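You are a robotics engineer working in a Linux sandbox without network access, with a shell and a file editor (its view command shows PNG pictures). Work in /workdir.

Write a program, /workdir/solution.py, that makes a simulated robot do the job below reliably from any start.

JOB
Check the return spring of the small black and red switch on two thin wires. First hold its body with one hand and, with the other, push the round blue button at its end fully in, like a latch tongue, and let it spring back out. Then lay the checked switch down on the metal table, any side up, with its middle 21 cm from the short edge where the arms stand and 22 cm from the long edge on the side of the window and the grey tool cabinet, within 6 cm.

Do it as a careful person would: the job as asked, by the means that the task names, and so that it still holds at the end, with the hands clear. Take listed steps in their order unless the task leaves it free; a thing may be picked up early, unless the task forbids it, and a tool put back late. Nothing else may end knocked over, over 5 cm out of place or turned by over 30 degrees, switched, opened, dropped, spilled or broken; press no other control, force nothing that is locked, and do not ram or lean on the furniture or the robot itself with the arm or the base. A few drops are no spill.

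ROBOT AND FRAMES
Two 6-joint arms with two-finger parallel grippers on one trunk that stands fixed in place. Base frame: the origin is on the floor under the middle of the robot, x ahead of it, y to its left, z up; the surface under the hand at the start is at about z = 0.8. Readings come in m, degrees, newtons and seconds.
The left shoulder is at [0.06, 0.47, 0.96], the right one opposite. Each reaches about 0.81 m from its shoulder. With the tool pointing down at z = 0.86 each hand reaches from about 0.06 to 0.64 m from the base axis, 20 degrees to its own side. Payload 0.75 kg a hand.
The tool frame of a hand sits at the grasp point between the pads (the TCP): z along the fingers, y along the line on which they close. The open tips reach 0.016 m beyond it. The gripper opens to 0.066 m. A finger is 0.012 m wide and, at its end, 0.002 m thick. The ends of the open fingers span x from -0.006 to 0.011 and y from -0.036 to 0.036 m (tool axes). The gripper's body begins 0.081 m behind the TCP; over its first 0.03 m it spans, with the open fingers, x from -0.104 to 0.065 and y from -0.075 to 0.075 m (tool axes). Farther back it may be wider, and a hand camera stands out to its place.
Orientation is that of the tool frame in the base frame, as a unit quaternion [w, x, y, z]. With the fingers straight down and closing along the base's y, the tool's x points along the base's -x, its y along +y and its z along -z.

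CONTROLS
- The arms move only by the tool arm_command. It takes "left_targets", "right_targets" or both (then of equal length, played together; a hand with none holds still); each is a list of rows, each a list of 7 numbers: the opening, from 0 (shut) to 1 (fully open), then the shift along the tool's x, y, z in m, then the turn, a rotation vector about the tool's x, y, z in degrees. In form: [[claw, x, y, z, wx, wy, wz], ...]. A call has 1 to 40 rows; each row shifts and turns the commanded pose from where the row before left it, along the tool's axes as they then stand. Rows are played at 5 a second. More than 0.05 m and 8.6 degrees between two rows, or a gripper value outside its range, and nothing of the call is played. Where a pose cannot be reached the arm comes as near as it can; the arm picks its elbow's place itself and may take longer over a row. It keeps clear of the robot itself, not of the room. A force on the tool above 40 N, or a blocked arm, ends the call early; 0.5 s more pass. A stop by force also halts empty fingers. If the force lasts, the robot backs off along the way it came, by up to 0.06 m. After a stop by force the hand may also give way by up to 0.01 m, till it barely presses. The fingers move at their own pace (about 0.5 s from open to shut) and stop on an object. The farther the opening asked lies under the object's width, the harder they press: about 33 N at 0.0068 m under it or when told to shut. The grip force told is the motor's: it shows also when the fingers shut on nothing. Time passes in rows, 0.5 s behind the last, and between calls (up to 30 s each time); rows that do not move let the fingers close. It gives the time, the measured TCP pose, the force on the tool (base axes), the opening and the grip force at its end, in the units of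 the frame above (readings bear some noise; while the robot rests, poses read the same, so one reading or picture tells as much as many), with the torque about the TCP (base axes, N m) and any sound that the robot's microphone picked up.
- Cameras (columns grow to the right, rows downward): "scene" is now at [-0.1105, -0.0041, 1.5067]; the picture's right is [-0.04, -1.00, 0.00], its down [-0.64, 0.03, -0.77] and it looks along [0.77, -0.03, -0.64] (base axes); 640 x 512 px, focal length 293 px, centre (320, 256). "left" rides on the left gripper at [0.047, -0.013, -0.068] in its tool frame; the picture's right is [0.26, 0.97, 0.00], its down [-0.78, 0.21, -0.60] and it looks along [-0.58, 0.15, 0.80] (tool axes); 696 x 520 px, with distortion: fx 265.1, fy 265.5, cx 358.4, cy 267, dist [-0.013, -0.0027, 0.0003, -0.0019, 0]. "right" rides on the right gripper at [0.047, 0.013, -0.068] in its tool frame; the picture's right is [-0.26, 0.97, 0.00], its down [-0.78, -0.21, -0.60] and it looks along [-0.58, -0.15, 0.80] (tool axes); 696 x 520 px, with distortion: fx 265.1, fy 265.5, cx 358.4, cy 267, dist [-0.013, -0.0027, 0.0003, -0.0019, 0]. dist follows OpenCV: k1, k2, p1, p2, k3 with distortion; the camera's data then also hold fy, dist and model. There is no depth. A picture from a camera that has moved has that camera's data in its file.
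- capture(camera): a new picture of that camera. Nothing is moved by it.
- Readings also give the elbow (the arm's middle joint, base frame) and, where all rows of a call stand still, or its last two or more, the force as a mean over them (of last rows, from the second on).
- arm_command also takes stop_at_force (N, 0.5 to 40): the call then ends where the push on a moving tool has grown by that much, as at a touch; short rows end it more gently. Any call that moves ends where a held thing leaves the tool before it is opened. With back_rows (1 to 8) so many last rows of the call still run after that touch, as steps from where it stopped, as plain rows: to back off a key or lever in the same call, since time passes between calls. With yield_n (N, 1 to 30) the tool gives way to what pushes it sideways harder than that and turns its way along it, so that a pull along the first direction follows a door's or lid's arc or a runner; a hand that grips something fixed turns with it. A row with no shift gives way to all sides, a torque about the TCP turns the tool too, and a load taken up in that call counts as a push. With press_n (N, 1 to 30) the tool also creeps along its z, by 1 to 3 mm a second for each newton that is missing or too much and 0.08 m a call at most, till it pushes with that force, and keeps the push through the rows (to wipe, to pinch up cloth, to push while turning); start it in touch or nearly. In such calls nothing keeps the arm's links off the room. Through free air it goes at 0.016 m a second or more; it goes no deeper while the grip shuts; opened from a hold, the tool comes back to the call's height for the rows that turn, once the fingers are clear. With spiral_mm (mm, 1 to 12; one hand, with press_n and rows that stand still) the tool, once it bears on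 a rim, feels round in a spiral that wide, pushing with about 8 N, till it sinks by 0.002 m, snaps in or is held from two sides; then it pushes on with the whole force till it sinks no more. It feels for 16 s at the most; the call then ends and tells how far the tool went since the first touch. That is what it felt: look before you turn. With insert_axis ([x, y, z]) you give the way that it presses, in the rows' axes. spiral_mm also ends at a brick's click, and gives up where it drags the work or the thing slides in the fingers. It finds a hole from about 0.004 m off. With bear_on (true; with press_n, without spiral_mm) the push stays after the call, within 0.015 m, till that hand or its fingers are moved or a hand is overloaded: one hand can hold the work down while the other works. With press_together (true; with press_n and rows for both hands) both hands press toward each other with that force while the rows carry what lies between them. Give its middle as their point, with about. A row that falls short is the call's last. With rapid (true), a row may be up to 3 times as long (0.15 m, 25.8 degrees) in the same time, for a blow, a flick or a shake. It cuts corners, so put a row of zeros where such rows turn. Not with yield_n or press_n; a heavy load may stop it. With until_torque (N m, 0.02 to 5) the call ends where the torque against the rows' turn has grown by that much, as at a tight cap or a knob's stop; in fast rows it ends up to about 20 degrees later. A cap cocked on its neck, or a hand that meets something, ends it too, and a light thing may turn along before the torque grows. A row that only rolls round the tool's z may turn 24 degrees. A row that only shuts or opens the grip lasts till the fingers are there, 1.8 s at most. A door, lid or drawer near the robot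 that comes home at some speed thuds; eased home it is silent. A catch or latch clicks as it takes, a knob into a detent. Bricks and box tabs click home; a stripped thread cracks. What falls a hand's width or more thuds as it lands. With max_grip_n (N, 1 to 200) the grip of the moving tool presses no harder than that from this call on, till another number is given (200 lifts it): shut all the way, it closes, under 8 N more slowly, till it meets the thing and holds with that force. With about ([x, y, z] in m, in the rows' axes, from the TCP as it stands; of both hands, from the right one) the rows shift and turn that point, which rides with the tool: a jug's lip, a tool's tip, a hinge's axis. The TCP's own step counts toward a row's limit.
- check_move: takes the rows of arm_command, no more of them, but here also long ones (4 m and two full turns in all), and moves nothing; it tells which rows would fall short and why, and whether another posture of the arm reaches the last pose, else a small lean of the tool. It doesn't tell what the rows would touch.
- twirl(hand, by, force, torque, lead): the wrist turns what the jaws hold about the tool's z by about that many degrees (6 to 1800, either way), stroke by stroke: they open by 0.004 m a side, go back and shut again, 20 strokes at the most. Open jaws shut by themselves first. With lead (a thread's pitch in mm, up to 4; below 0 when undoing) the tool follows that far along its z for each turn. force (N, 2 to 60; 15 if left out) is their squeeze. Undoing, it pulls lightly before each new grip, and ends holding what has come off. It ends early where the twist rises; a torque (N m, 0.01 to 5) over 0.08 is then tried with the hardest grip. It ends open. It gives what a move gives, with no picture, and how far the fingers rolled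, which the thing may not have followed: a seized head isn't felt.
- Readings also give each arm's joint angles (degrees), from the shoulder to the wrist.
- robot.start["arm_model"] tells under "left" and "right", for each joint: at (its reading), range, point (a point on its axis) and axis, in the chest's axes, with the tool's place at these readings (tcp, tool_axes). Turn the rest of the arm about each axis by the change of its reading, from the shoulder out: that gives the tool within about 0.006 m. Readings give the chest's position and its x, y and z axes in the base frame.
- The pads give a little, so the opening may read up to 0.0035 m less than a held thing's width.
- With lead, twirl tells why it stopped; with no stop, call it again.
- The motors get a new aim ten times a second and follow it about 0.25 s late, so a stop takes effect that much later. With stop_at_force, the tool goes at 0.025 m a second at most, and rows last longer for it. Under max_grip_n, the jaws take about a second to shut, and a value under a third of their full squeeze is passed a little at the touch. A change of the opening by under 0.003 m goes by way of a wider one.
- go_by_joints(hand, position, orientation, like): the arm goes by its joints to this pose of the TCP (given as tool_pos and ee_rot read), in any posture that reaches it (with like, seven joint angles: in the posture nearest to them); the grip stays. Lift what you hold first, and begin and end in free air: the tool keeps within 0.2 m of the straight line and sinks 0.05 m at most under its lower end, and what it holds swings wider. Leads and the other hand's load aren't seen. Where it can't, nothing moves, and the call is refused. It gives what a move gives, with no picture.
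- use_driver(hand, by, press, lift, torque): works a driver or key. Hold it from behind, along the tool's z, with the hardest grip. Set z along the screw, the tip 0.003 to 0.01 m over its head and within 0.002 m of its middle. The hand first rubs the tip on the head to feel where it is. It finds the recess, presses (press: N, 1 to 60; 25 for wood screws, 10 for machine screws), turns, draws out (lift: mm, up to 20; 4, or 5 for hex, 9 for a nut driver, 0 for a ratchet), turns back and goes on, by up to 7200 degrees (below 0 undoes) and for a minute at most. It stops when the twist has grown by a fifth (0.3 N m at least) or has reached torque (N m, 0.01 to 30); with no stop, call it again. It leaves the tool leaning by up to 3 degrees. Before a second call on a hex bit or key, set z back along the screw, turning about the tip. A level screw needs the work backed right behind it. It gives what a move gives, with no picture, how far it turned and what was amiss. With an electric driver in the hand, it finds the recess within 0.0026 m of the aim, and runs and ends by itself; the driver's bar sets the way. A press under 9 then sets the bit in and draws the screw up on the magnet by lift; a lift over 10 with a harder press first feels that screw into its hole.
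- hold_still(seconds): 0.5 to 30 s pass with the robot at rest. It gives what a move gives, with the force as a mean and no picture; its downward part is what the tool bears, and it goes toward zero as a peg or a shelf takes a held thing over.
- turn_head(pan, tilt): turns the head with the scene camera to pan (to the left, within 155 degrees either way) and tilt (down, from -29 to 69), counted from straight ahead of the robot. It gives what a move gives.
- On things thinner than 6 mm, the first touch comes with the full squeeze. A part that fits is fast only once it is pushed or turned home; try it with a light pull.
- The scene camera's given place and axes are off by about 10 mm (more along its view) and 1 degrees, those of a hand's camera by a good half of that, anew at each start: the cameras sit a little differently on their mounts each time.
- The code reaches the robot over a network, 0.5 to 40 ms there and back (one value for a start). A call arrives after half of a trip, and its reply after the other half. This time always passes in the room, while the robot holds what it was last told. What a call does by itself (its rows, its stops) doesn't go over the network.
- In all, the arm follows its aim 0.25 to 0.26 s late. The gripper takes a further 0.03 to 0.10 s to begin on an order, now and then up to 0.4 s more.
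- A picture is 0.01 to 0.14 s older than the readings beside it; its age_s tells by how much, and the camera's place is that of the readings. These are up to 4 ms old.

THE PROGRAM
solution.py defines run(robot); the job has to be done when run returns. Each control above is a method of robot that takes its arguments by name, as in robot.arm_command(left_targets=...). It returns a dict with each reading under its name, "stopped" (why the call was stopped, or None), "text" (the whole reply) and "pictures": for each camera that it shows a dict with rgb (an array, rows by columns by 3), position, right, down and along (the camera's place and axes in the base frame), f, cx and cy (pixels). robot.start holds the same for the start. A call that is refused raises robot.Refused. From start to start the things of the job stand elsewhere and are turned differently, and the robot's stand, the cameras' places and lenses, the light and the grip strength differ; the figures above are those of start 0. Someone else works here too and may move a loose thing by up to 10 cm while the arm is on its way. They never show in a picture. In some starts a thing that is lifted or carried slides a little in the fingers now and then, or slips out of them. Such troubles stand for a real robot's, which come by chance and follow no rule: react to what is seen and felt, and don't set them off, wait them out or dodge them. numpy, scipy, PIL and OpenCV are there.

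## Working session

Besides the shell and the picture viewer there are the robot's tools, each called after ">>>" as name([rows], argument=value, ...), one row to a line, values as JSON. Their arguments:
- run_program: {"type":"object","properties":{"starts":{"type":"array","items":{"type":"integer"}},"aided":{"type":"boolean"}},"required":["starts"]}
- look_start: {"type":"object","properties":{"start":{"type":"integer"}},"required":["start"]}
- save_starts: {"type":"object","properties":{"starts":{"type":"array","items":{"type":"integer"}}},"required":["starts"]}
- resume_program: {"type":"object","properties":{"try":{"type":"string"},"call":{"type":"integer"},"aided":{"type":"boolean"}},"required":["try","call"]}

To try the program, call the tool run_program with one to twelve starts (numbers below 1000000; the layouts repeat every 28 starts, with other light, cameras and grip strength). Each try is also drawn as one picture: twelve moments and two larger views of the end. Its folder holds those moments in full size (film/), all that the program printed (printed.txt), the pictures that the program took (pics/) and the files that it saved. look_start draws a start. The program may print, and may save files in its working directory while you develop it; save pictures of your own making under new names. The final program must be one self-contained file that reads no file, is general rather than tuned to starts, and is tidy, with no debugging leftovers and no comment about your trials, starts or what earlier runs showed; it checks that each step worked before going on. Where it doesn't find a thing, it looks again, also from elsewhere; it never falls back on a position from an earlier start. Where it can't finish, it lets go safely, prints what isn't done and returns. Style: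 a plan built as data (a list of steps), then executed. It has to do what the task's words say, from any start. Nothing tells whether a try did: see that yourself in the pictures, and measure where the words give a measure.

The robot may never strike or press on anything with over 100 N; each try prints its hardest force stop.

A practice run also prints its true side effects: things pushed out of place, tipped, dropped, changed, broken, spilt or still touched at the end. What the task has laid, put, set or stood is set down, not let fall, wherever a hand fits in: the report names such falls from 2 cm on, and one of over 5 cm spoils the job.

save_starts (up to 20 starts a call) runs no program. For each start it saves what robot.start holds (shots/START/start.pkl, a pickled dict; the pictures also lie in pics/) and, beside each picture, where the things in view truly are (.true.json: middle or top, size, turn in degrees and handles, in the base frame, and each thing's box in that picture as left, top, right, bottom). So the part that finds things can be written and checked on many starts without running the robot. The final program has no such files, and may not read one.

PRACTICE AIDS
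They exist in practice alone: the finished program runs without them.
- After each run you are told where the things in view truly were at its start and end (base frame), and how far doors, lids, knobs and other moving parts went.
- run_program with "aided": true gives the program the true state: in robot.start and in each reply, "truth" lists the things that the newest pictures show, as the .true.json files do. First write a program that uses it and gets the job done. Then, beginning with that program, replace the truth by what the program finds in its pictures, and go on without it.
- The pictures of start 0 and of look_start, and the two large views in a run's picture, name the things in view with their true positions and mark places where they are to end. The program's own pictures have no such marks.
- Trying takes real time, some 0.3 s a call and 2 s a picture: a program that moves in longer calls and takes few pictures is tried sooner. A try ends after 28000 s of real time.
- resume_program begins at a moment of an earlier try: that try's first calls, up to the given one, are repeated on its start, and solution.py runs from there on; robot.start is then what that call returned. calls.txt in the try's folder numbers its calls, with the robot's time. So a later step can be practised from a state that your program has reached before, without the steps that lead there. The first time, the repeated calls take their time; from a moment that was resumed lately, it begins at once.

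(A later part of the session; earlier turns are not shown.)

```bash
cd /workdir && cat dev/p3_arm.py; cat dev/hooks.py; cat build.sh st.sh lg.sh; cat dev/ed.py
```

```text
# ---------------------------------------------------------------- the arms

class Trouble(Exception):
    """A step did not work out; the job can be taken up again."""


class Stall(Trouble):
    """Something holds an arm back."""


class Arm:
    """One arm. Its joints are soft and have friction, so each is aimed a lead ahead of its goal."""

    SAG = np.array([0.0, -1.7, -0.5, 0.0, 0.0, 0.0])
    FRICTION = np.array([0.1, 1.2, 0.4, 0.15, 0.3, 0.1])
    LEAD_RANGE = np.array([0.3, 1.2, 1.2, 0.6, 0.8, 0.5])
    FULL_OPENING = 0.066

    def __init__(self, rig, name):
        self.rig, self.name = rig, name
        model = rig.reading["arm_model"][name]
        shoulder, elbow, wrist = np.array(model["point"])[[1, 3, 5]]
        self.shoulder = shoulder + rig.reading["chest position"]
        self.upper, self.fore, self.hand = np.linalg.norm([elbow - shoulder, wrist - elbow, model["tcp"] - wrist], axis=1)
        self.crank = np.degrees(np.arccos(unit(elbow - shoulder)[2])) * np.sign(
            np.cross(Z, elbow - shoulder) @ model["axis"][1]) - model["at"][1]
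        self.limits = np.delete(model["range"], 2, axis=0)
        self.leads = {way: self.SAG + way * self.FRICTION for way in (-1, 1)}
        self.aim = self.joints(self.pose) + self.SAG
        self.claw = 1.0
        self.mount = None

    @property
    def pose(self):
        reading = self.rig.reading
        return Pose(reading[self.name + "_tool_pos"],
                    Rotation.from_quat(np.roll(reading[self.name + "_ee_rot"], -1)).as_matrix())

    @property
    def opening(self):
        return self.rig.reading[self.name + "_opening"]

    @property
    def holding(self):
        return self.claw == 0 and self.opening > 0.015

    def wrist(self, pose):
        return pose.outer(-self.hand * Z) - self.shoulder

    def joints(self, pose):
        """Joint angles for a tool pose, with the elbow up and the wrist bent forward."""
        wrist = self.wrist(pose)
        span = min(np.linalg.norm(wrist), self.upper + self.fore - 1e-5)
        difference = self.upper ** 2 - self.fore ** 2
        at_shoulder = np.degrees(np.arccos((span ** 2 + difference) / (2 * self.upper * span)))
        at_wrist = np.degrees(np.arccos((span ** 2 - difference) / (2 * self.fore * span)))
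        heading = np.degrees(np.arctan2(wrist[1], wrist[0]))
        slope = np.degrees(np.arctan2(np.hypot(*wrist[:2]), wrist[2]))
        R = (turn(Z, heading) @ turn(Y, slope + at_wrist)).T @ pose.R
        roll, bend, spin = np.degrees([np.arctan2(R[1, 2], R[0, 2]), np.arccos(np.clip(R[2, 2], -1, 1)),
                                       np.arctan2(R[2, 1], -R[2, 0])])
        return np.array([heading, slope - at_shoulder - self.crank, at_shoulder + at_wrist + self.crank,
                         roll, bend, spin])

    def tool(self, joints):
        heading, shoulder, elbow, roll, bend, spin = joints
        upper = turn(Z, heading) @ turn(Y, shoulder + self.crank)
        fore = turn(Z, heading) @ turn(Y, shoulder + elbow)
        R = fore @ turn(Z, roll) @ turn(Y, bend) @ turn(Z, spin)
        return Pose(self.shoulder + self.upper * upper[:, 2] + self.fore * fore[:, 2] + self.hand * R[:, 2], R)

    def strain(self, pose):
        """0 for an easy pose, more near the arm's limits or the table, infinite beyond them."""
        spare_reach = self.upper + self.fore - np.linalg.norm(self.wrist(pose)) - 0.003
        spare_height = pose.outer(HAND_CORNERS)[:, 2].min() - TABLE_Z - 0.014
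        if min(spare_reach, spare_height) < 0:
            return np.inf
        joints = self.joints(pose)
        spare = np.minimum(joints - self.limits[:, 0], self.limits[:, 1] - joints) - [3, 1, 3, 3, 3, 4]
        shares = np.r_[spare_reach / 0.03, spare_height / 0.02, spare / [10, 5, 5, 10, 10, 20], (joints[4] - 15) / 15]
        return np.inf if shares.min() < 0 else float(np.sum(np.maximum(1 - shares, 0) ** 2))

    def play(self, aims, rests=0, **options):
        """Send joint aims as rows of tool steps, one row each unless the step is too long for one."""
        rows, last = [], self.tool(self.aim)
        for pose in map(self.tool, aims):
            count = int(max(last.distance(pose) / 0.048, last.angle(pose) / 8.4)) + 1
            twist = last.turn_to(pose) / count
            for done in range(count):
                shift = (pose.p - last.p) @ last.R @ turn(twist, done) / count
                rows.append([self.claw, *map(float, shift), *map(float, twist)])
            last = pose
        rows += [[self.claw, 0, 0, 0, 0, 0, 0]] * rests
        for first in range(0, len(rows), 40):
            reply = self.rig.call("arm_command", **{self.name + "_targets": rows[first:first + 40]}, **options)
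            if reply["stopped"]:
                self.aim = self.joints(self.pose)
                return reply["stopped"]
        self.aim = aims[-1] if len(aims) else self.aim
        return None

    def between(self, start, goal, count):
        """Poses up to the goal, along a straight line of the tool point, with the wrist turning evenly."""
        places = np.linspace(start.p, goal.p, count + 1)
        joints = np.linspace(self.joints(start), self.joints(goal), count + 1)
        return [Pose(p, self.tool(angles).R) for p, angles in zip(places[1:], joints[1:])]

    def path(self, goals, speed):
        """Joint angles, five a second, through the goals."""
        path, start = [], self.pose
        for goal in goals:
            widest_turn = np.abs(self.joints(goal) - self.joints(start)).max()
            count = int(max(start.distance(goal) / (0.2 * speed), widest_turn / 7)) + 1
            path += map(self.joints, self.between(start, goal, count))
            start = goal
        return path

    def lead(self, path):
        """The aims that draw the joints along a path, and the way that each joint turns last."""
        at, aim, ways, aims = self.joints(self.pose), self.aim, np.zeros(6), []
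        for joints in path:
            moving = np.abs(joints - at) > 0.06
            ways = np.where(moving, np.sign(joints - at), ways)
            aim = np.where(moving, joints + np.where(ways > 0, self.leads[1], self.leads[-1]), aim)
            at = np.where(moving, joints, at)
            aims.append(aim)
        return aims, ways

    def learn_leads(self, ways):
        for way, leads in self.leads.items():
            usual = self.SAG + way * self.FRICTION
            needed = np.clip(self.aim - self.joints(self.pose), usual - self.LEAD_RANGE, usual + self.LEAD_RANGE)
            leads += 0.8 * (needed - leads) * (ways == way)

    def move(self, *goals, speed=0.12, free=True):
        """Go through the goals. At long reach friction alone can stop the arm: go on while it makes headway."""
        held, path, stalls = self.holding, self.path(goals, speed), 0
        for _ in range(12):
            start, (aims, ways) = self.pose, self.lead(path)
            stopped = self.play(aims, rests=1)
            if held and not self.holding:
                raise Trouble("the switch slipped out of the fingers")
            if not stopped:
                self.learn_leads(ways * free)
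                return
            stalls += self.pose.distance(start) < 0.008
            if stalls > (0 if held else 2):
                break
            passed = np.abs(path - self.joints(self.pose)).sum(1).argmin()
            path = self.path(map(self.tool, path[:passed:-3][::-1] or path[-1:]), speed / 2)
        raise Stall(f"the {self.name} arm is held back")

    def settle(self, goal, tolerance):
        """Correct the tool's place until it reads within the tolerance of the goal."""
        for _ in range(4):
            if self.pose.distance(goal) <= tolerance:
                break
            self.move(goal, speed=0.05)

    def press(self, shift):
        """Move the aim slowly on by a shift, so that the tool presses on whatever holds it back."""
        start = self.tool(self.aim)
        count = int(np.linalg.norm(shift) / 0.004) + 1
        return self.play([self.joints(pose) for pose in self.between(start, start.shifted(shift), count)], rests=1)

    def swing(self, goal):
        """Go by the joints through free air. This also tells exactly where the arm is aimed."""
        quaternion = np.roll(Rotation.from_matrix(goal.R).as_quat(), 1)
        mirror = -1 if self.name == "left" else 1
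        like = np.insert(self.joints(goal) * [mirror, 1, 1, mirror, 1, mirror], 2, 0)
        try:
            reply = self.rig.call("go_by_joints", hand=self.name, position=goal.p.tolist(),
                                  orientation=quaternion.tolist(), like=like.tolist())
            self.aim = self.joints(self.pose if reply["stopped"] else goal)
        except self.rig.robot.Refused:
            pass
        if self.pose.distance(goal) > 0.05:
            self.move(goal)

    def set_opening(self, opening, rests=1):
        self.claw = float(np.clip(opening / self.FULL_OPENING, 0, 1))
        self.play([], rests=rests)

    def look(self):
        view = View(self.rig.picture(self.name), self.mount)
        hide_fingers(view, self.pose, self.opening)
        return view


class Rig:
    """The robot with its newest readings."""

    def __init__(self, robot):
        self.robot, self.reading = robot, dict(robot.start)
        self.arms = [Arm(self, "left"), Arm(self, "right")]

    def call(self, control, **arguments):
        reply = getattr(self.robot, control)(**arguments)
        self.reading.update(reply)
        return reply

    def picture(self, camera):
        return self.call("capture", camera=camera)["pictures"][camera]

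    def heard(self, sound):
        return sound in self.reading["text"]

    def other(self, arm):
        return self.arms[1 - self.arms.index(arm)]




# ================= development hooks =================
import pickle as _pk, traceback as _tb, time as _time
np.set_printoptions(precision=1, suppress=True, linewidth=220)
_L = open('log.txt', 'w'); _S = {'truth': {}, 'n': 0, 'rec': []}
def _log(*a): print(*a, file=_L, flush=True)
def _fmt(p): return f"{1000*p.p} yaw {p.yaw:.0f} pitch {np.degrees(np.arcsin(p.R[2,0])):.0f} roll {np.degrees(np.arctan2(p.R[2,1],p.R[2,2])):.0f}"
_call = Rig.call
def _c(self, control, **a):
    r = _call(self, control, **a); _S['n'] += 1
    T = {t['name']: t for t in r.get('truth', [])}; _S['truth'] = T
    h = a.get('hand') or ('left' if 'left_targets' in a else 'right' if 'right_targets' in a else None)
    o = f"{_S['n']:3d} {r.get('t','')} {control[:7]} {h or a.get('camera','')}"
    if h: o += f" n{len(a.get(h+'_targets',[]))} {1000*np.array(r[h+'_tool_pos'])} F{np.round(r[h+'_contact_force'])} o{1000*r[h+'_opening']:.1f}"
    if h and _S.get('both'):
        g = 'left' if h == 'right' else 'right'; o += f" | {1000*np.array(r[g+'_tool_pos'])} F{np.round(r[g+'_contact_force'])} o{1000*r[g+'_opening']:.1f}"
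    if r.get('stopped'): o += " STOP " + r['stopped'].replace('stopped in ', '').replace('the force on the tool passed its limit at ', '').split('(the read')[0][:70]
    o += ''.join(' ' + l for l in r['text'].split('\n') if 'sound' in l or 'heard' in l)
    t = T.get('panel push button'); b = T.get('blue button')
    if t: o += f" T{[int(round(1000*x)) for x in t['centre']]} {t['yaw']:.0f} {t['tilt']}"
    if b: o += f" B{b['now']}"
    _log(o); return r
Rig.call = _c
_V = View.__init__
def _v(self, picture, mount=None): _V(self, picture, mount); self.n = _S['n']
View.__init__ = _v
def _plain(x):
    if isinstance(x, Pose): return ('pose', x.p, x.R)
    if isinstance(x, View): return ('view', x.n, cv2.imencode('.png', np.uint8(x.rgb))[1], x.camera.p, x.camera.R, x.focal, x.centre, x.dist, cv2.imencode('.png', np.uint8(x.usable))[1])
    if isinstance(x, Sighting): return ('sight', x.score, x.pose.p, x.pose.R)
    if isinstance(x, Table): return None
    return x
def _wrap(name, show, keep=False):
    f = globals()[name]
    def g(*a, **k):
        t0 = _time.time(); r = f(*a, **k)
        _log('    #', name, 'None' if r is None else show(r, *a), f'({_time.time()-t0:.1f}s)')
        if keep: _S['rec'].append((name, [_plain(x) for x in a], _plain(r), _S['truth']))
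        return r
    globals()[name] = g
def _desc(e, sw, P):
    if e is None: return 'NONE'
    W = P.wires
    def b(p): o = p.inner(W.outlet); return f'{np.degrees(np.arctan2(o[1],o[0])):.0f}/{1000*W.length(p):.0f}'
    g = e.grasp; flip = int(g.grip.R[1, 1] < 0); a = Rotation.from_matrix(g.grip.R @ FINGERS_DOWN @ turn(Z, 180 * flip)).as_euler('ZXY', degrees=True)
    ps = [p for p in (sw, e.check, e.rest) if p]
    o = ('check' if e.check else 'place' if e.final else 'fetch') + '_errand ' + ''.join('x' if s else '.' for s in W.suspect[1:]) + f" {g.arm.name} f{flip} l{-a[2]:.0f} r{a[1]:.0f} s{a[0]:.0f} c{g.cost:.1f}/{e.cost:.1f} b " + '>'.join(map(b, ps))
    return o + (f" check {_fmt(e.check)}" if e.check else '') + f" rest {_fmt(e.rest)}"
_er = Planner.errand
def _er2(self, sw, checked):
    e = _er(self, sw, checked); _log('    #', _desc(e, sw, self)); return e
Planner.errand = _er2
def _btn(r, view, exp, *a):
    b = _S['truth'].get('blue button')
    return f"{1000*r.p} moved {1000*exp.inner(r.p)} turned {exp.turn_to(r)}" + (f" true {1000*r.inner(b['handles'][0])} {np.degrees(np.array(b['axis'])@r.R)[:2]}" if b else '')
_wrap('find_table', lambda r, *a: f"{_fmt(r.corner)} w {r.width:.3f}", True)
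_wrap('find_mount', lambda r, *a: f"{1000*r.p} {Rotation.from_matrix(r.R).as_rotvec(degrees=True)}", True)
_wrap('find_head_error', lambda r, *a: f"{r}", True)
_wrap('find_switch', lambda r, *a: f"{r.score:.2f} {_fmt(r.pose)}", True)
_wrap('find_button', _btn, True)
_wrap('button_depth', lambda r, *a: f'{1000*r:.1f}')
def _step(name):
    f = getattr(Job, name)
    def g(self, *a, **k):
        _log('==', name); _S['both'] = name in ('push_home',); return f(self, *a, **k)
    setattr(Job, name, g)
for _n in ('pick', 'push_home', 'aim', 'set_down', 'carry', 'lower', 'lay_down', 'let_go', 'confirm', 'check_spring'):
    if hasattr(Job, _n): _step(_n)
def _hld(r, view, tool, hold):
    t = _S['truth'].get('panel push button'); a, b = tool @ hold.inverse(), tool @ r.inverse()
    return f"moved {1000*a.inner(b.p)} swivel {a.turn_to(b)[1]:.0f} now {_fmt(b)}" + (f" true {1000*np.array(t['centre'])} tilt {t['tilt']}" if t else '')
_wrap('find_hold', _hld, True)
_sw = Job.sweep
def _sw2(self, sw):
    r = _sw(self, sw); W = self.planner.wires; s = self.holder.pose @ self.hold.inverse()
    _log(f'    # sweep {1000*r:.0f} lag {1000*(s.p-sw.p)@W.inward(sw):.0f} to {_fmt(sw)} len {1000*W.lengths(s)*W.suspect}'); return r
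Job.sweep = _sw2
_mv = Arm.move
def _m(self, *goals, **k):
    r = _mv(self, *goals, **k); _log('      err', 1000 * (self.pose.p - goals[-1].p), f'{self.pose.angle(goals[-1]):.1f}', 'lead', self.aim - self.joints(self.pose)); return r
Arm.move = _m
_print = print
def print(*a, **k):
    _print(*a, **k)
    if 'file' not in k: _log('PRINT', *a)
_run = run
def run(robot):
    try: _run(robot)
    except Exception: _log(_tb.format_exc()); print(_tb.format_exc()[-300:])
    _pk.dump(_S['rec'], open('rec.pkl', 'wb'))
#!/bin/bash
cd /workdir; cat dev/p1_geom.py dev/p2_vision.py dev/p3_arm.py dev/p4_plan.py dev/p5_job.py > solution.py
[ "$1" = final ] || cat dev/hooks.py >> solution.py
python3 -m py_compile solution.py
#!/bin/bash
# brief per-run digest
for d in /workdir/runs/$1*; do echo "--- $(basename $d)"; python3 - $d <<'P'
import sys,re
L=[re.sub(r' +',' ',l.strip()) for l in open(sys.argv[1]+'/log.txt')]
o=[];mx=0
for l in L:
    if '_errand' in l and 'None' not in l: o.append('\n  '+re.sub(r' (check|rest) \[.*','',l[2:]).replace('_errand',''))
    elif 'find_switch' in l: m=re.search(r'find_switch (\S+) \[([^\]]*)\]',l); o.append(f"{m[1]}(z{float(m[2].split()[2])-817:+.0f})" if m else 'NONE')
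    elif 'button_depth' in l and abs(float(l.split()[2]))<5: o.append('d'+l.split()[2])
    elif 'find_hold' in l: m=re.search(r'moved \[([^\]]*)\] swivel (\S+)',l); o.append('H(%.0f,%.0f,%s)'%(float(m[1].split()[0]),float(m[1].split()[2]),m[2]) if m else 'HNONE')
    elif l.startswith('# sweep'): o[-1]+=('TAUT' if l.split()[2]!='0' else 'l')+l.split()[4]
    elif l=='== lay_down': o.append('LAY')
    elif 'find_button None' in l: o.append('BNONE')
    elif 'find_mount None' in l or 'head_error None' in l or 'table None' in l: o.append(l.split()[1]+'NONE')
    elif l=='== push_home': o.append('PUSH')
    elif 'STOP' in l: o.append('STOP@'+l.split()[0]+':'+('LEFT' if 'left the' in l else l.split('STOP')[1].split('(')[1][0]))
    elif 'heard' in l: o.append('<'+re.search(r'heard: (\S+)',l)[1]+'@'+l.split()[0]+'>')
    elif l.startswith('PRINT C'): o.append('TROUBLE')
    m=re.search(r' F\[([^\]]*)\]',l)
    if m: mx=max(mx,sum(float(x)**2 for x in m[1].split())**.5)
print(' '.join(o),f'Fmax {mx:.0f}')
P
done
#!/bin/bash
# lg.sh RUN [from-regex] [to-regex]
sed -n "/${2:-== pick}/,/${3:-zzzz}/p" /workdir/runs/$1/log.txt | sed 's/  */ /g; s/\. / /g; s/arm_com //; s/\[ /[/g; s/ \]/]/g; s/\.\]/]/g' | grep -v " capture " | cut -c1-${W:-170}
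def sub(f,a,b,n=1):
    f='/workdir/dev/'+{1:'p1_geom',2:'p2_vision',3:'p3_arm',4:'p4_plan',5:'p5_job'}.get(f,f)+'.py'
    s=open(f).read(); assert s.count(a)>=1,(f,a); open(f,'w').write(s.replace(a,b) if n==0 else s.replace(a,b,n))
def between(n,a,b,new):
    f='/workdir/dev/'+{1:'p1_geom',2:'p2_vision',3:'p3_arm',4:'p4_plan',5:'p5_job'}[n]+'.py'; s=open(f).read(); i=s.index(a); j=s.index(b,i) if b else len(s); open(f,'w').write(s[:i]+new+s[j:])
```

```bash
cd /workdir && cat dev/p1_geom.py; ./st.sh 011; ./st.sh 012; cat dev/t_plan.py
```

```text
"""Check the return spring of the wired push-button switch, then lay the switch at its place.

Lengths are in metres and angles in degrees, in the base frame unless said otherwise.
The steps of the job are listed in PLAN at the end of the file.
"""
from collections import deque, namedtuple
from contextlib import suppress
from functools import partial
from itertools import product

import cv2
import numpy as np
from scipy import fft, ndimage, optimize, stats
from scipy.spatial.transform import Rotation

# The job: distances from the table's near short edge and from its left (window side) long edge.
PLACE = (0.21, 0.22)
PLACE_TOLERANCE = 0.06

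# The table: its height, where the wires come out of it, and how far they reach at least and at most.
TABLE_Z = 0.80
WIRE_OUTLET = (0.295, 0.31)
WIRE_REACH = (0.145, 0.185)

# The switch, in its own frame: x runs along the button's axis, from the body toward the button.
AXIS_Z = TABLE_Z + 0.017
WIRE_END = np.array([-0.036, 0.0, 0.0])
BODY = np.array([-0.001, 0.0, 0.0])
COLLAR = np.array([0.031, 0.0, 0.0])
BUTTON_FACE = np.array([0.0395, 0.0, 0.0])
BUTTON_RADIUS = 0.0115
BUTTON_TRAVEL = 0.004

# The hand, in its tool frame.
FINGERTIP = np.array([0.004, 0.0, 0.016])
PINCH = np.array([0.0035, 0.0, 0.010])
HAND_CORNERS = np.array([[0.055, 0.025, -0.060], [0.055, -0.025, -0.060],
                         [0.067, 0.025, -0.078], [0.067, -0.025, -0.078],
                         [0.025, 0.075, -0.081], [0.025, -0.075, -0.081],
                         [-0.025, 0.075, -0.081], [-0.025, -0.075, -0.081],
                         [-0.104, 0.022, -0.095], [-0.104, -0.022, -0.095]])

X, Y, Z = np.eye(3)
FINGERS_DOWN = np.diag([-1.0, 1.0, -1.0])


# ---------------------------------------------------------------- geometry

def unit(vector):
    return np.asarray(vector, float) / np.linalg.norm(vector)


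def turn(axis, degrees):
    return cv2.Rodrigues(np.asarray(axis, float) * np.radians(degrees))[0]


def nearest_angle(angle, near):
    """The angle, give or take whole turns, that is nearest to another."""
    return near + (angle - near + 180) % 360 - 180


def axes_along(z, x_hint):
    """Right-handed axes with the given z, and x as near to the hint as can be."""
    z = unit(z)
    y = unit(np.cross(z, x_hint))
    return np.column_stack([np.cross(y, z), y, z])


class Pose:
    """A place p and axes R (as columns)."""

    def __init__(self, p, R):
        self.p, self.R = np.asarray(p, float), np.asarray(R, float)

    def __matmul__(self, other):
        return Pose(self.outer(other.p), self.R @ other.R)

    def inverse(self):
        return Pose(-self.p @ self.R, self.R.T)

    def outer(self, points):
        return np.asarray(points) @ self.R.T + self.p

    def inner(self, points):
        return (np.asarray(points) - self.p) @ self.R

    def shifted(self, by):
        return Pose(self.p + by, self.R)

    def distance(self, other):
        return float(np.linalg.norm(other.p - self.p))

    def turn_to(self, other):
        """Rotation vector, in this pose's axes, that leads to the other pose's axes."""
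        return Rotation.from_matrix(self.R.T @ other.R).as_rotvec(degrees=True)

    def angle(self, other):
        return float(np.linalg.norm(self.turn_to(other)))

    def near(self, other, distance, angle):
        return self.distance(other) < distance and self.angle(other) < angle

    @property
    def yaw(self):
        return float(np.degrees(np.arctan2(self.R[1, 0], self.R[0, 0])))


--- 011_start0
1.31(z+0) 
  fetch x... right f1 l-40 r0 s-0 c0.4/1.1 b -89/153>150/128 1.80(z-6) NONE TROUBLE 1.36(z+0) 
  fetch x... right f0 l-36 r0 s-0 c0.4/1.1 b -91/150>150/128 1.63(z-9) 1.51(z-5) H(-0,-4,3) 1.34(z+0) 
  check x... left f1 l5 r5 s-0 c0.1/2.3 b 149/132>129/103>-122/146 1.61(z-3) 1.52(z-2) H(-1,-1,-2) d0.0 d-0.1 PUSH <click@74> d0.1 H(1,1,-1) H(0,0,-0) 1.17(z+0) Fmax 37
--- 011_start12
1.06(z+0) 
  check x.x. left f1 l0 r-5 s-0 c0.4/5.6 b -77/125>108/149>15/160 1.38(z-5) 1.50(z-2) H(1,-0,2) d0.2 d0.3 PUSH <click@47> d0.6 H(-0,-0,0) H(-1,-1,3) 1.17(z+0) Fmax 38
--- 011_start14
1.30(z+0) 
  check x... left f0 l10 r0 s-0 c0.0/5.3 b -69/159>139/114>-31/156 1.56(z-3) 1.50(z-2) H(-0,-2,-0) d0.2 d0.4 BNONE PUSH <click@49> d1.0 H(-0,-0,0) H(0,1,-1) 1.30(z+0) Fmax 30
--- 011_start3
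1.19(z+0) 
  fetch xxxx left f1 l-40 r-5 s10 c0.9/3.0 b -1/156>-45/148 1.78(z-2) 1.60(z-3) 1.53(z-1) H(9,2,-10) 1.40(z+0) 
  check xxxx left f0 l10 r0 s-0 c0.0/5.9 b -20/124>127/155>-2/160 1.58(z-3) 
  check xxxx left f0 l10 r0 s-0 c0.0/5.4 b -1/119>127/155>-2/160 1.54(z-4) 
  check xxxx left f0 l10 r0 s-0 c0.0/6.3 b -41/149>127/155>-2/160 1.51(z-3) 
  check xxxx left f0 l10 r0 s-0 c0.0/6.0 b -38/154>127/155>-2/160 1.08(z-2) 
  check xxxx left f1 l25 r10 s-0 c0.9/7.0 b -41/152>155/171>-2/160 1.50(z-2) 
  fetch xxxx left f0 l-36 r5 s-10 c0.9/3.6 b -13/111>-45/148 1.52(z-4) 1.18(z-3) H(5,-2,-1) 1.38(z+0) 
  check xxxx left f0 l10 r0 s-0 c0.0/6.0 b -20/132>127/155>-2/160 1.57(z-5) 
  check xxxx left f0 l10 r0 s-0 c0.0/6.2 b -32/154>127/155>-2/160 1.54(z-3) 1.54(z-3) 1.54(z-3) 1.49(z-3) 1.49(z-2) H(6,-3,4) d-0.1 d0.2 PUSH <click@105> d0.5 H(-1,2,-0) H(3,-2,-3) 1.32(z+0) Fmax 37
--- 011_start31
1.20(z+0) 
  fetch xxxx left f0 l-36 r-5 s-0 c0.6/2.4 b -4/152>-30/139 1.54(z-3) 1.45(z-2) H(-4,-2,1) 1.36(z+0) 
  check xxxx left f0 l10 r0 s-0 c0.0/6.0 b -17/143>127/155>-2/160 1.44(z-6) 
  check xxxx left f0 l10 r0 s-0 c0.0/5.9 b -26/147>127/155>-2/160 1.44(z-4) 
  check xxxx left f0 l10 r0 s-0 c0.0/6.2 b -39/158>127/155>-2/160 1.29(z-2) 
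  check xxxx left f0 l20 r0 s-0 c0.1/6.5 b -45/169>127/155>-2/160 0.83(z-3) 
  check xxxx left f0 l20 r10 s-0 c0.6/7.0 b -46/172>127/155>-2/160 1.20(z-2) 
  fetch xxxx left f0 l24 r15 s10 c1.5/3.5 b -41/163>30/139 1.09(z-3) 1.34(z-3) H(4,-5,17) H(2,-3,6) 1.35(z+0) 
  check xxxx left f0 l10 r0 s-0 c0.0/5.4 b 26/141>127/155>-2/160 1.40(z-3) 1.42(z-2) <click,@71> H(3,-4,0) d0.2 d0.1 PUSH <click@87> STOP@88:r d0.7 d0.1 d-0.0 d4.6 PUSH <click@126> d0.6 H(-1,3,-3) H(1,-4,2) 1.30(z+0) Fmax 38
--- 011_start59
1.14(z+0) 
  fetch xxxx left f0 l-36 r-5 s-0 c0.6/2.7 b -7/151>-30/139 1.51(z-4) 1.41(z-3) H(0,-0,1) 1.24(z+0) 
  check xxxx left f0 l10 r0 s-0 c0.0/5.6 b -4/127>127/155>-2/160 1.52(z-3) 
  check xxxx left f0 l10 r0 s-0 c0.0/5.3 b 5/122>127/155>-2/160 1.60(z-4) 
  check xxxx left f0 l10 r0 s-0 c0.0/5.4 b -22/133>127/155>-2/160 1.34(z-3) 1.32(z-2) H(1,-2,-1) d0.0 d0.0 PUSH <click@69> STOP@70:r d-0.6 d-0.0 d-0.1 PUSH <click@95> d0.2 H(-5,1,2) H(1,-0,-2) 1.15(z+0) Fmax 37
--- 011_start6
1.03(z+0) 
  check xxxx right f0 l25 r-5 s0 c0.3/7.6 b 21/119>-126/154>-31/161 1.54(z-5) 
  check xxxx right f0 l25 r0 s-0 c0.2/8.5 b 47/145>-126/154>-31/161 1.59(z-5) 1.44(z-4) H(1,-2,5) d0.2 d0.2 d4.9 PUSH <click@51> d0.4 H(0,1,-4) H(-2,2,1) 1.22(z+0) Fmax 36
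--- 011_start8
1.10(z+0) 
  check xxxx right f1 l30 r-10 s-0 c1.9/9.8 b 47/144>-155/171>-31/161 1.55(z-7) 1.59(z-6) H(0,-2,5) d0.4 d0.0 PUSH <click@45> d-0.4 H(-1,1,1) H(-0,-0,-2) H(0,-0,1) 1.40(z+0) Fmax 38
--- 012_start12
1.11(z+0) 
  check x.x. left f1 l-5 r-5 s-0 c0.3/3.8 b -76/123>130/156>-120/198 1.44(z-3) 1.52(z-2) H(0,-1,0)l-0 H(1,0,-1)l1 d0.1 d0.1 PUSH <click@47> d-0.0 H(-1,0,1)l0 STOP@57:l H(-0,-0,2)l7 STOP@60:l H(-1,-2,8)TAUT24 H(-0,-0,1)l1 STOP@64:l H(0,-0,0)TAUT24 H(0,0,0)l-1 1.26(z+0) TROUBLE 1.25(z+0) 
  place xxxx left f0 l8 r0 s-0 c0.0/3.6 b -62/140>-30/179 1.58(z-4) 1.53(z-2) H(2,-2,2)l1 H(-0,2,-4)l5 STOP@86:l H(0,-1,-2)TAUT20 H(1,1,-4)l4 1.27(z+0) Fmax 40
--- 012_start14
1.25(z+0) 
  check x.x. left f1 l30 r10 s-0 c1.2/5.1 b -72/182>100/173>-106/190 1.67(z-6) 1.59(z-4) H(-0,1,2)l-0 H(0,0,0)l1 H(-0,0,-0)l-0 d0.4 d0.1 PUSH <click@52> d0.5 H(1,0,4)l-0 H(0,0,-0)l-1 H(0,-0,1)l1 H(-0,-0,-0)l1 1.42(z+0) Fmax 38
--- 012_start3
1.19(z+0) 
  fetch xxxx left f0 l-36 r-5 s10 c0.8/1.9 b -4/180>-120/182 1.61(z-4) 1.55(z-3) 1.48(z-2) H(-2,-2,5)l3 H(-1,-1,5)l-0 H(0,0,2)l0 H(0,1,-0)l0 1.26(z+0) 
  check xxx. left f1 l-0 r0 s-0 c0.0/3.7 b -93/134>136/183>-107/190 1.65(z-5) 1.65(z-5) 1.65(z-4) H(-9,-2,0)l8 STOP@57:l STOP@58:l H(0,-0,-0)TAUT23 STOP@60:l H(0,0,-5)l1 d-0.1 TROUBLE STOP@69:l STOP@70:l STOP@71:l H(1,-7,-7)TAUT-1 STOP@73:l H(1,-0,-8)TAUT-3 H(-0,-4,-13)TAUT-1 H(0,0,-1) 1.11(z+0) 
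  check xxx. left f1 l-0 r10 s-0 c0.5/6.8 b 178/130>127/155>28/180 1.58(z+3) 1.61(z+2) 1.64(z+3) H(2,0,4)l0 d0.2 d0.2 PUSH <click@109> BNONE d0.1 STOP@119:l H(-0,4,-13)TAUT67 STOP@121:l STOP@122:l H(1,6,-99)TAUT14 TROUBLE H(-5,-9,42)TAUT2 H(-0,-1,-3)l-2 1.30(z+0) 
  place xxx. left f0 l-8 r0 s-0 c0.0/3.1 b -92/105>-62/173 1.56(z-3) 1.60(z-1) 1.61(z-2) H(0,0,-2)l5 STOP@152:l STOP@153:l STOP@154:l H(-0,-0,-3)TAUT19 H(-0,-0,-1)l1 STOP@158:l H(0,-0,0)l7 STOP@160:l H(0,0,1)TAUT19 H(0,-0,-1)l1 1.34(z+0) TROUBLE 1.33(z+0) 
  place xxxx left f0 l-0 r0 s-0 c0.0/3.5 b -67/143>-32/179 1.54(z-4) 1.60(z-4) 1.58(z-2) STOP@182:l STOP@183:l H(1,-2,-2)TAUT14 H(-0,-0,0)l5 STOP@187:l H(0,1,-1)TAUT21 H(-0,0,-1)l2 H(0,0,1)l-1 1.25(z+0) TROUBLE 1.26(z+0) 
  place xxxx left f0 l4 r0 s-0 c0.0/3.5 b -26/101>-32/179 1.54(z-2) 1.47(z-2) 1.42(z-0) H(2,-3,-4)l2 H(-1,0,1)l3 STOP@220:l H(1,-3,16)TAUT5 H(-0,-0,4)l1 1.38(z+0) Fmax 40
--- 012_start31
1.21(z+0) 
  fetch xxxx left f0 l-36 r-5 s-0 c0.7/1.7 b -5/177>-120/182 1.55(z-4) 1.45(z-2) H(-3,-1,1)l3 H(1,-1,-4)l0 H(-1,1,17)TAUT2 H(-0,-0,0)l0 1.31(z+0) 
  check xxxx left f1 l5 r0 s-0 c0.0/7.3 b -95/159>156/171>28/180 1.67(z-6) 1.56(z-4) H(-1,-1,-0)l6 H(0,0,0)TAUT18 H(-0,-0,0)l-1 d-0.1 d-0.1 PUSH STOP@64:r d0.2 d0.0 d0.2 PUSH <click@99> d0.7 H(-1,-2,13)TAUT2 H(0,1,-1)l-1 H(-0,-0,1)l1 STOP@114:l H(2,0,11)TAUT12 H(-0,2,0)l0 1.33(z+0) TROUBLE 1.34(z+0) 
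  place xxxx left f0 l-0 r0 s-0 c0.0/3.5 b -30/156>-32/179 1.61(z-5) 1.59(z-3) H(1,-3,-3)l-1 H(1,-1,1)l4 STOP@138:l H(-0,-0,-1)TAUT17 H(-1,0,-0)l1 1.06(z+0) TROUBLE 1.12(z+0) 
  place xxx. left f1 l36 r5 s10 c0.8/4.4 b -74/168>28/180 1.44(z+4) 
  place xxx. left f1 l40 r10 s10 c1.6/5.3 b -67/165>28/180 1.30(z+1) 
  place xxx. left f1 l40 r20 s20 c3.9/7.6 b -80/161>28/180 1.19(z+2) 
  place xxx. left f1 l40 r20 s30 c6.5/10.2 b -81/158>28/180 1.16(z+1) 
  place xxxx left f0 l-36 r10 s-0 c1.3/5.5 b -22/166>28/180 1.15(z+1) 
  place xxxx left f0 l-32 r0 s-10 c0.5/5.0 b -15/139>28/180 1.07(z+3) 0.92(z+5) H(-1,2,14)TAUT1 STOP@175:l STOP@176:l H(0,-2,-3)l-0 1.16(z+0) Fmax 37
--- 012_start40
1.04(z+0) 
  check x.x. left f1 l0 r-5 s-0 c0.4/3.8 b -74/123>129/156>-122/199 1.60(z-4) 1.50(z-2) H(-1,-0,1)l-2 H(-1,-0,1)l2 d-0.0 d0.0 PUSH <click@50> d0.1 H(1,-0,-1)l-1 STOP@60:l H(-0,-1,5)l9 STOP@63:l H(-1,-2,9)TAUT27 H(-0,0,2)l5 STOP@67:l STOP@68:l H(-0,-0,1)TAUT25 H(-1,-1,2)l-3 1.26(z+0) TROUBLE 1.25(z+0) 
  place x.x. left f1 l8 r0 s-0 c0.0/2.2 b -74/117>-62/165 1.67(z-4) 1.64(z-2) H(-0,-1,-0)l3 STOP@91:l STOP@92:l H(0,0,-1)TAUT19 H(0,1,0)l4 STOP@96:l H(-0,-0,0)l8 STOP@98:l H(0,0,-0)TAUT23 H(0,0,-0)l-0 1.19(z+0) Fmax 36
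--- 012_start59
1.09(z+0) 
  fetch xxxx left f0 l-36 r-5 s10 c1.0/2.0 b 3/173>-120/182 1.55(z-3) 1.47(z-2) H(-5,-3,4)l1 H(1,0,-1)l-3 H(-0,0,1)l1 STOP@35:l H(-1,2,34)TAUT7 H(-0,-1,-0)l4 1.17(z+0) 
  check xxxx left f1 l-0 r0 s-0 c0.1/7.1 b -119/156>156/171>28/180 1.50(z-5) 0.96(z-3) H(-0,-0,2)TAUT12 H(-1,-0,1)l4 d-0.1 TROUBLE STOP@63:l H(-0,0,-7)TAUT51 STOP@65:l H(0,2,-26)TAUT21 STOP@67:l H(1,1,-2)l1 H(-2,-2,10) 0.97(z+0) 
  check xxxx left f1 l15 r10 s-0 c1.7/8.0 b -157/138>127/155>28/180 1.40(z+3) 1.36(z+4) STOP@91:l STOP@92:l H(-2,11,-4)TAUT22 STOP@94:l STOP@95:l H(-0,1,-6)l5 d0.0 d0.1 PUSH <click@108> STOP@109:r d0.7 d-0.0 d0.1 PUSH <click@137> d0.2 STOP@145:l STOP@146:l H(1,1,-6)TAUT77 STOP@148:l H(-0,2,-8)TAUT48 H(-17,4,-61)TAUT-1 STOP@153:l H(-1,-1,-1)TAUT16 H(2,0,-1)l2 1.12(z+0) TROUBLE 1.18(z+0) 
  place xxxx left f1 l24 r0 s-0 c0.2/3.9 b -162/134>28/180 1.49(z+8) 1.48(z+8) 1.51(z+8) STOP@178:l STOP@179:l H(-0,5,-11)TAUT103 STOP@181:l STOP@182:l H(-1,2,-22)TAUT66 H(-3,13,-63)TAUT14 STOP@187:l H(-2,2,-6)TAUT29 STOP@189:l H(1,-0,0)l7 STOP@191:l 0.87(z+0) TROUBLE 0.87(z+0) 
  place xxxx left f0 l-4 r0 s-0 c0.0/3.9 b -180/161>-32/179 1.25(z-3) 1.13(z-1) STOP@207:l STOP@208:l H(0,-2,4)TAUT31 H(-2,-3,-6)l-3 H(1,-1,1)l1 H(1,-1,-18)TAUT6 H(-0,-0,-0)l4 0.93(z+0) Fmax 38
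--- 012_start6
1.01(z+0) 
  check xxxx right f1 l25 r-5 s-0 c0.3/4.2 b 20/127>-99/172>-121/221 1.51(z-6) 
  check xxxx right f0 l20 r0 s-0 c0.1/5.0 b 47/146>-99/172>-106/216 1.60(z-5) 1.51(z-4) H(-1,-0,1)l0 H(0,-0,-0)l0 H(-0,0,1)l0 d-0.0 d0.4 PUSH <click@55> d0.6 H(-1,0,-2)l-1 H(0,0,2)l-0 H(0,-0,-1)l-0 H(-1,-0,2)l0 H(1,0,-2)l-0 1.20(z+0) Fmax 34
--- 012_start8
1.07(z+0) 
  check xxxx right f1 l30 r-10 s-0 c1.0/5.0 b 48/141>-155/171>-107/216 1.54(z-7) 1.58(z-5) H(-2,-2,7)l1 H(0,0,-1)l-0 H(-0,0,-0)l0 d0.3 d-0.1 PUSH <click@52> d0.0 H(0,0,-0)l-0 H(-1,-0,1)l0 H(1,0,-1)l0 H(-0,-1,0)l3 H(-0,1,0)l2 1.25(z+0) Fmax 35
exec(''.join(open(f'/workdir/dev/{n}.py').read() for n in ('p1_geom','p2_vision','p3_arm','p4_plan')))
import pickle,json,time,types,sys
sys.path.insert(0,'/workdir/dev'); from t_scene import truth
np.set_printoptions(precision=2,suppress=True,linewidth=200)
def desc(e,sw,P):
    if e is None: return 'NONE'
    W=P.wires
    def b(p): o=p.inner(W.outlet); return f'{np.degrees(np.arctan2(o[1],o[0])):.0f}/{1000*W.length(p):.0f}'
    g=e.grasp; flip=int(g.grip.R[1,1]<0); a=Rotation.from_matrix(g.grip.R@FINGERS_DOWN@turn(Z,180*flip)).as_euler('ZXY',degrees=True)
    ps=[p for p in (sw,e.check,e.rest) if p]
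    o=''.join('x' if s else '.' for s in W.suspect[1:])+f" {g.arm.name} f{flip} l{-a[2]:.0f} r{a[1]:.0f} s{a[0]:.0f} c{g.cost:.1f}/{e.cost:.1f} j7 "+'>'.join(f'{g.arm.joints(p@g.grip)[5]:.0f}' for p in ps)+' b '+' > '.join(map(b,ps))
    if e.check: o+=f" check {P.table.edge_distances(e.check.p)} y{e.check.yaw:.0f} p{np.degrees(np.arcsin(e.check.R[2,0])):.0f}"
    return o+f" rest {P.table.edge_distances(e.rest.p)} {e.rest.yaw:.0f}"
def planner(y0,s=0):
    d=pickle.load(open(f'/workdir/shots/{s}/start.pkl','rb'))
    return Planner(Rig(types.SimpleNamespace(start=d)),Table(Pose([.27,y0+.3,.8],np.eye(3)),.7))
def one(s):
    y0=truth(s,'aluminium plate')['top'][1]; t=truth(s,'panel push button'); P=planner(y0,s); sw=lying(t['centre'],t['yaw']); t0=time.time(); o=f"{s} {y0} {t['yaw']:.0f} "
    for _ in range(3):
        e=P.errand(sw,False); o+=desc(e,sw,P)
        if e is None or e.final: break
        sw=e.rest; o+='\n        '
    return o+f' {time.time()-t0:.1f}s'
if __name__=='__main__':
    from multiprocessing import Pool
    for o in Pool(4).map(one,range(18)): print(o)
```

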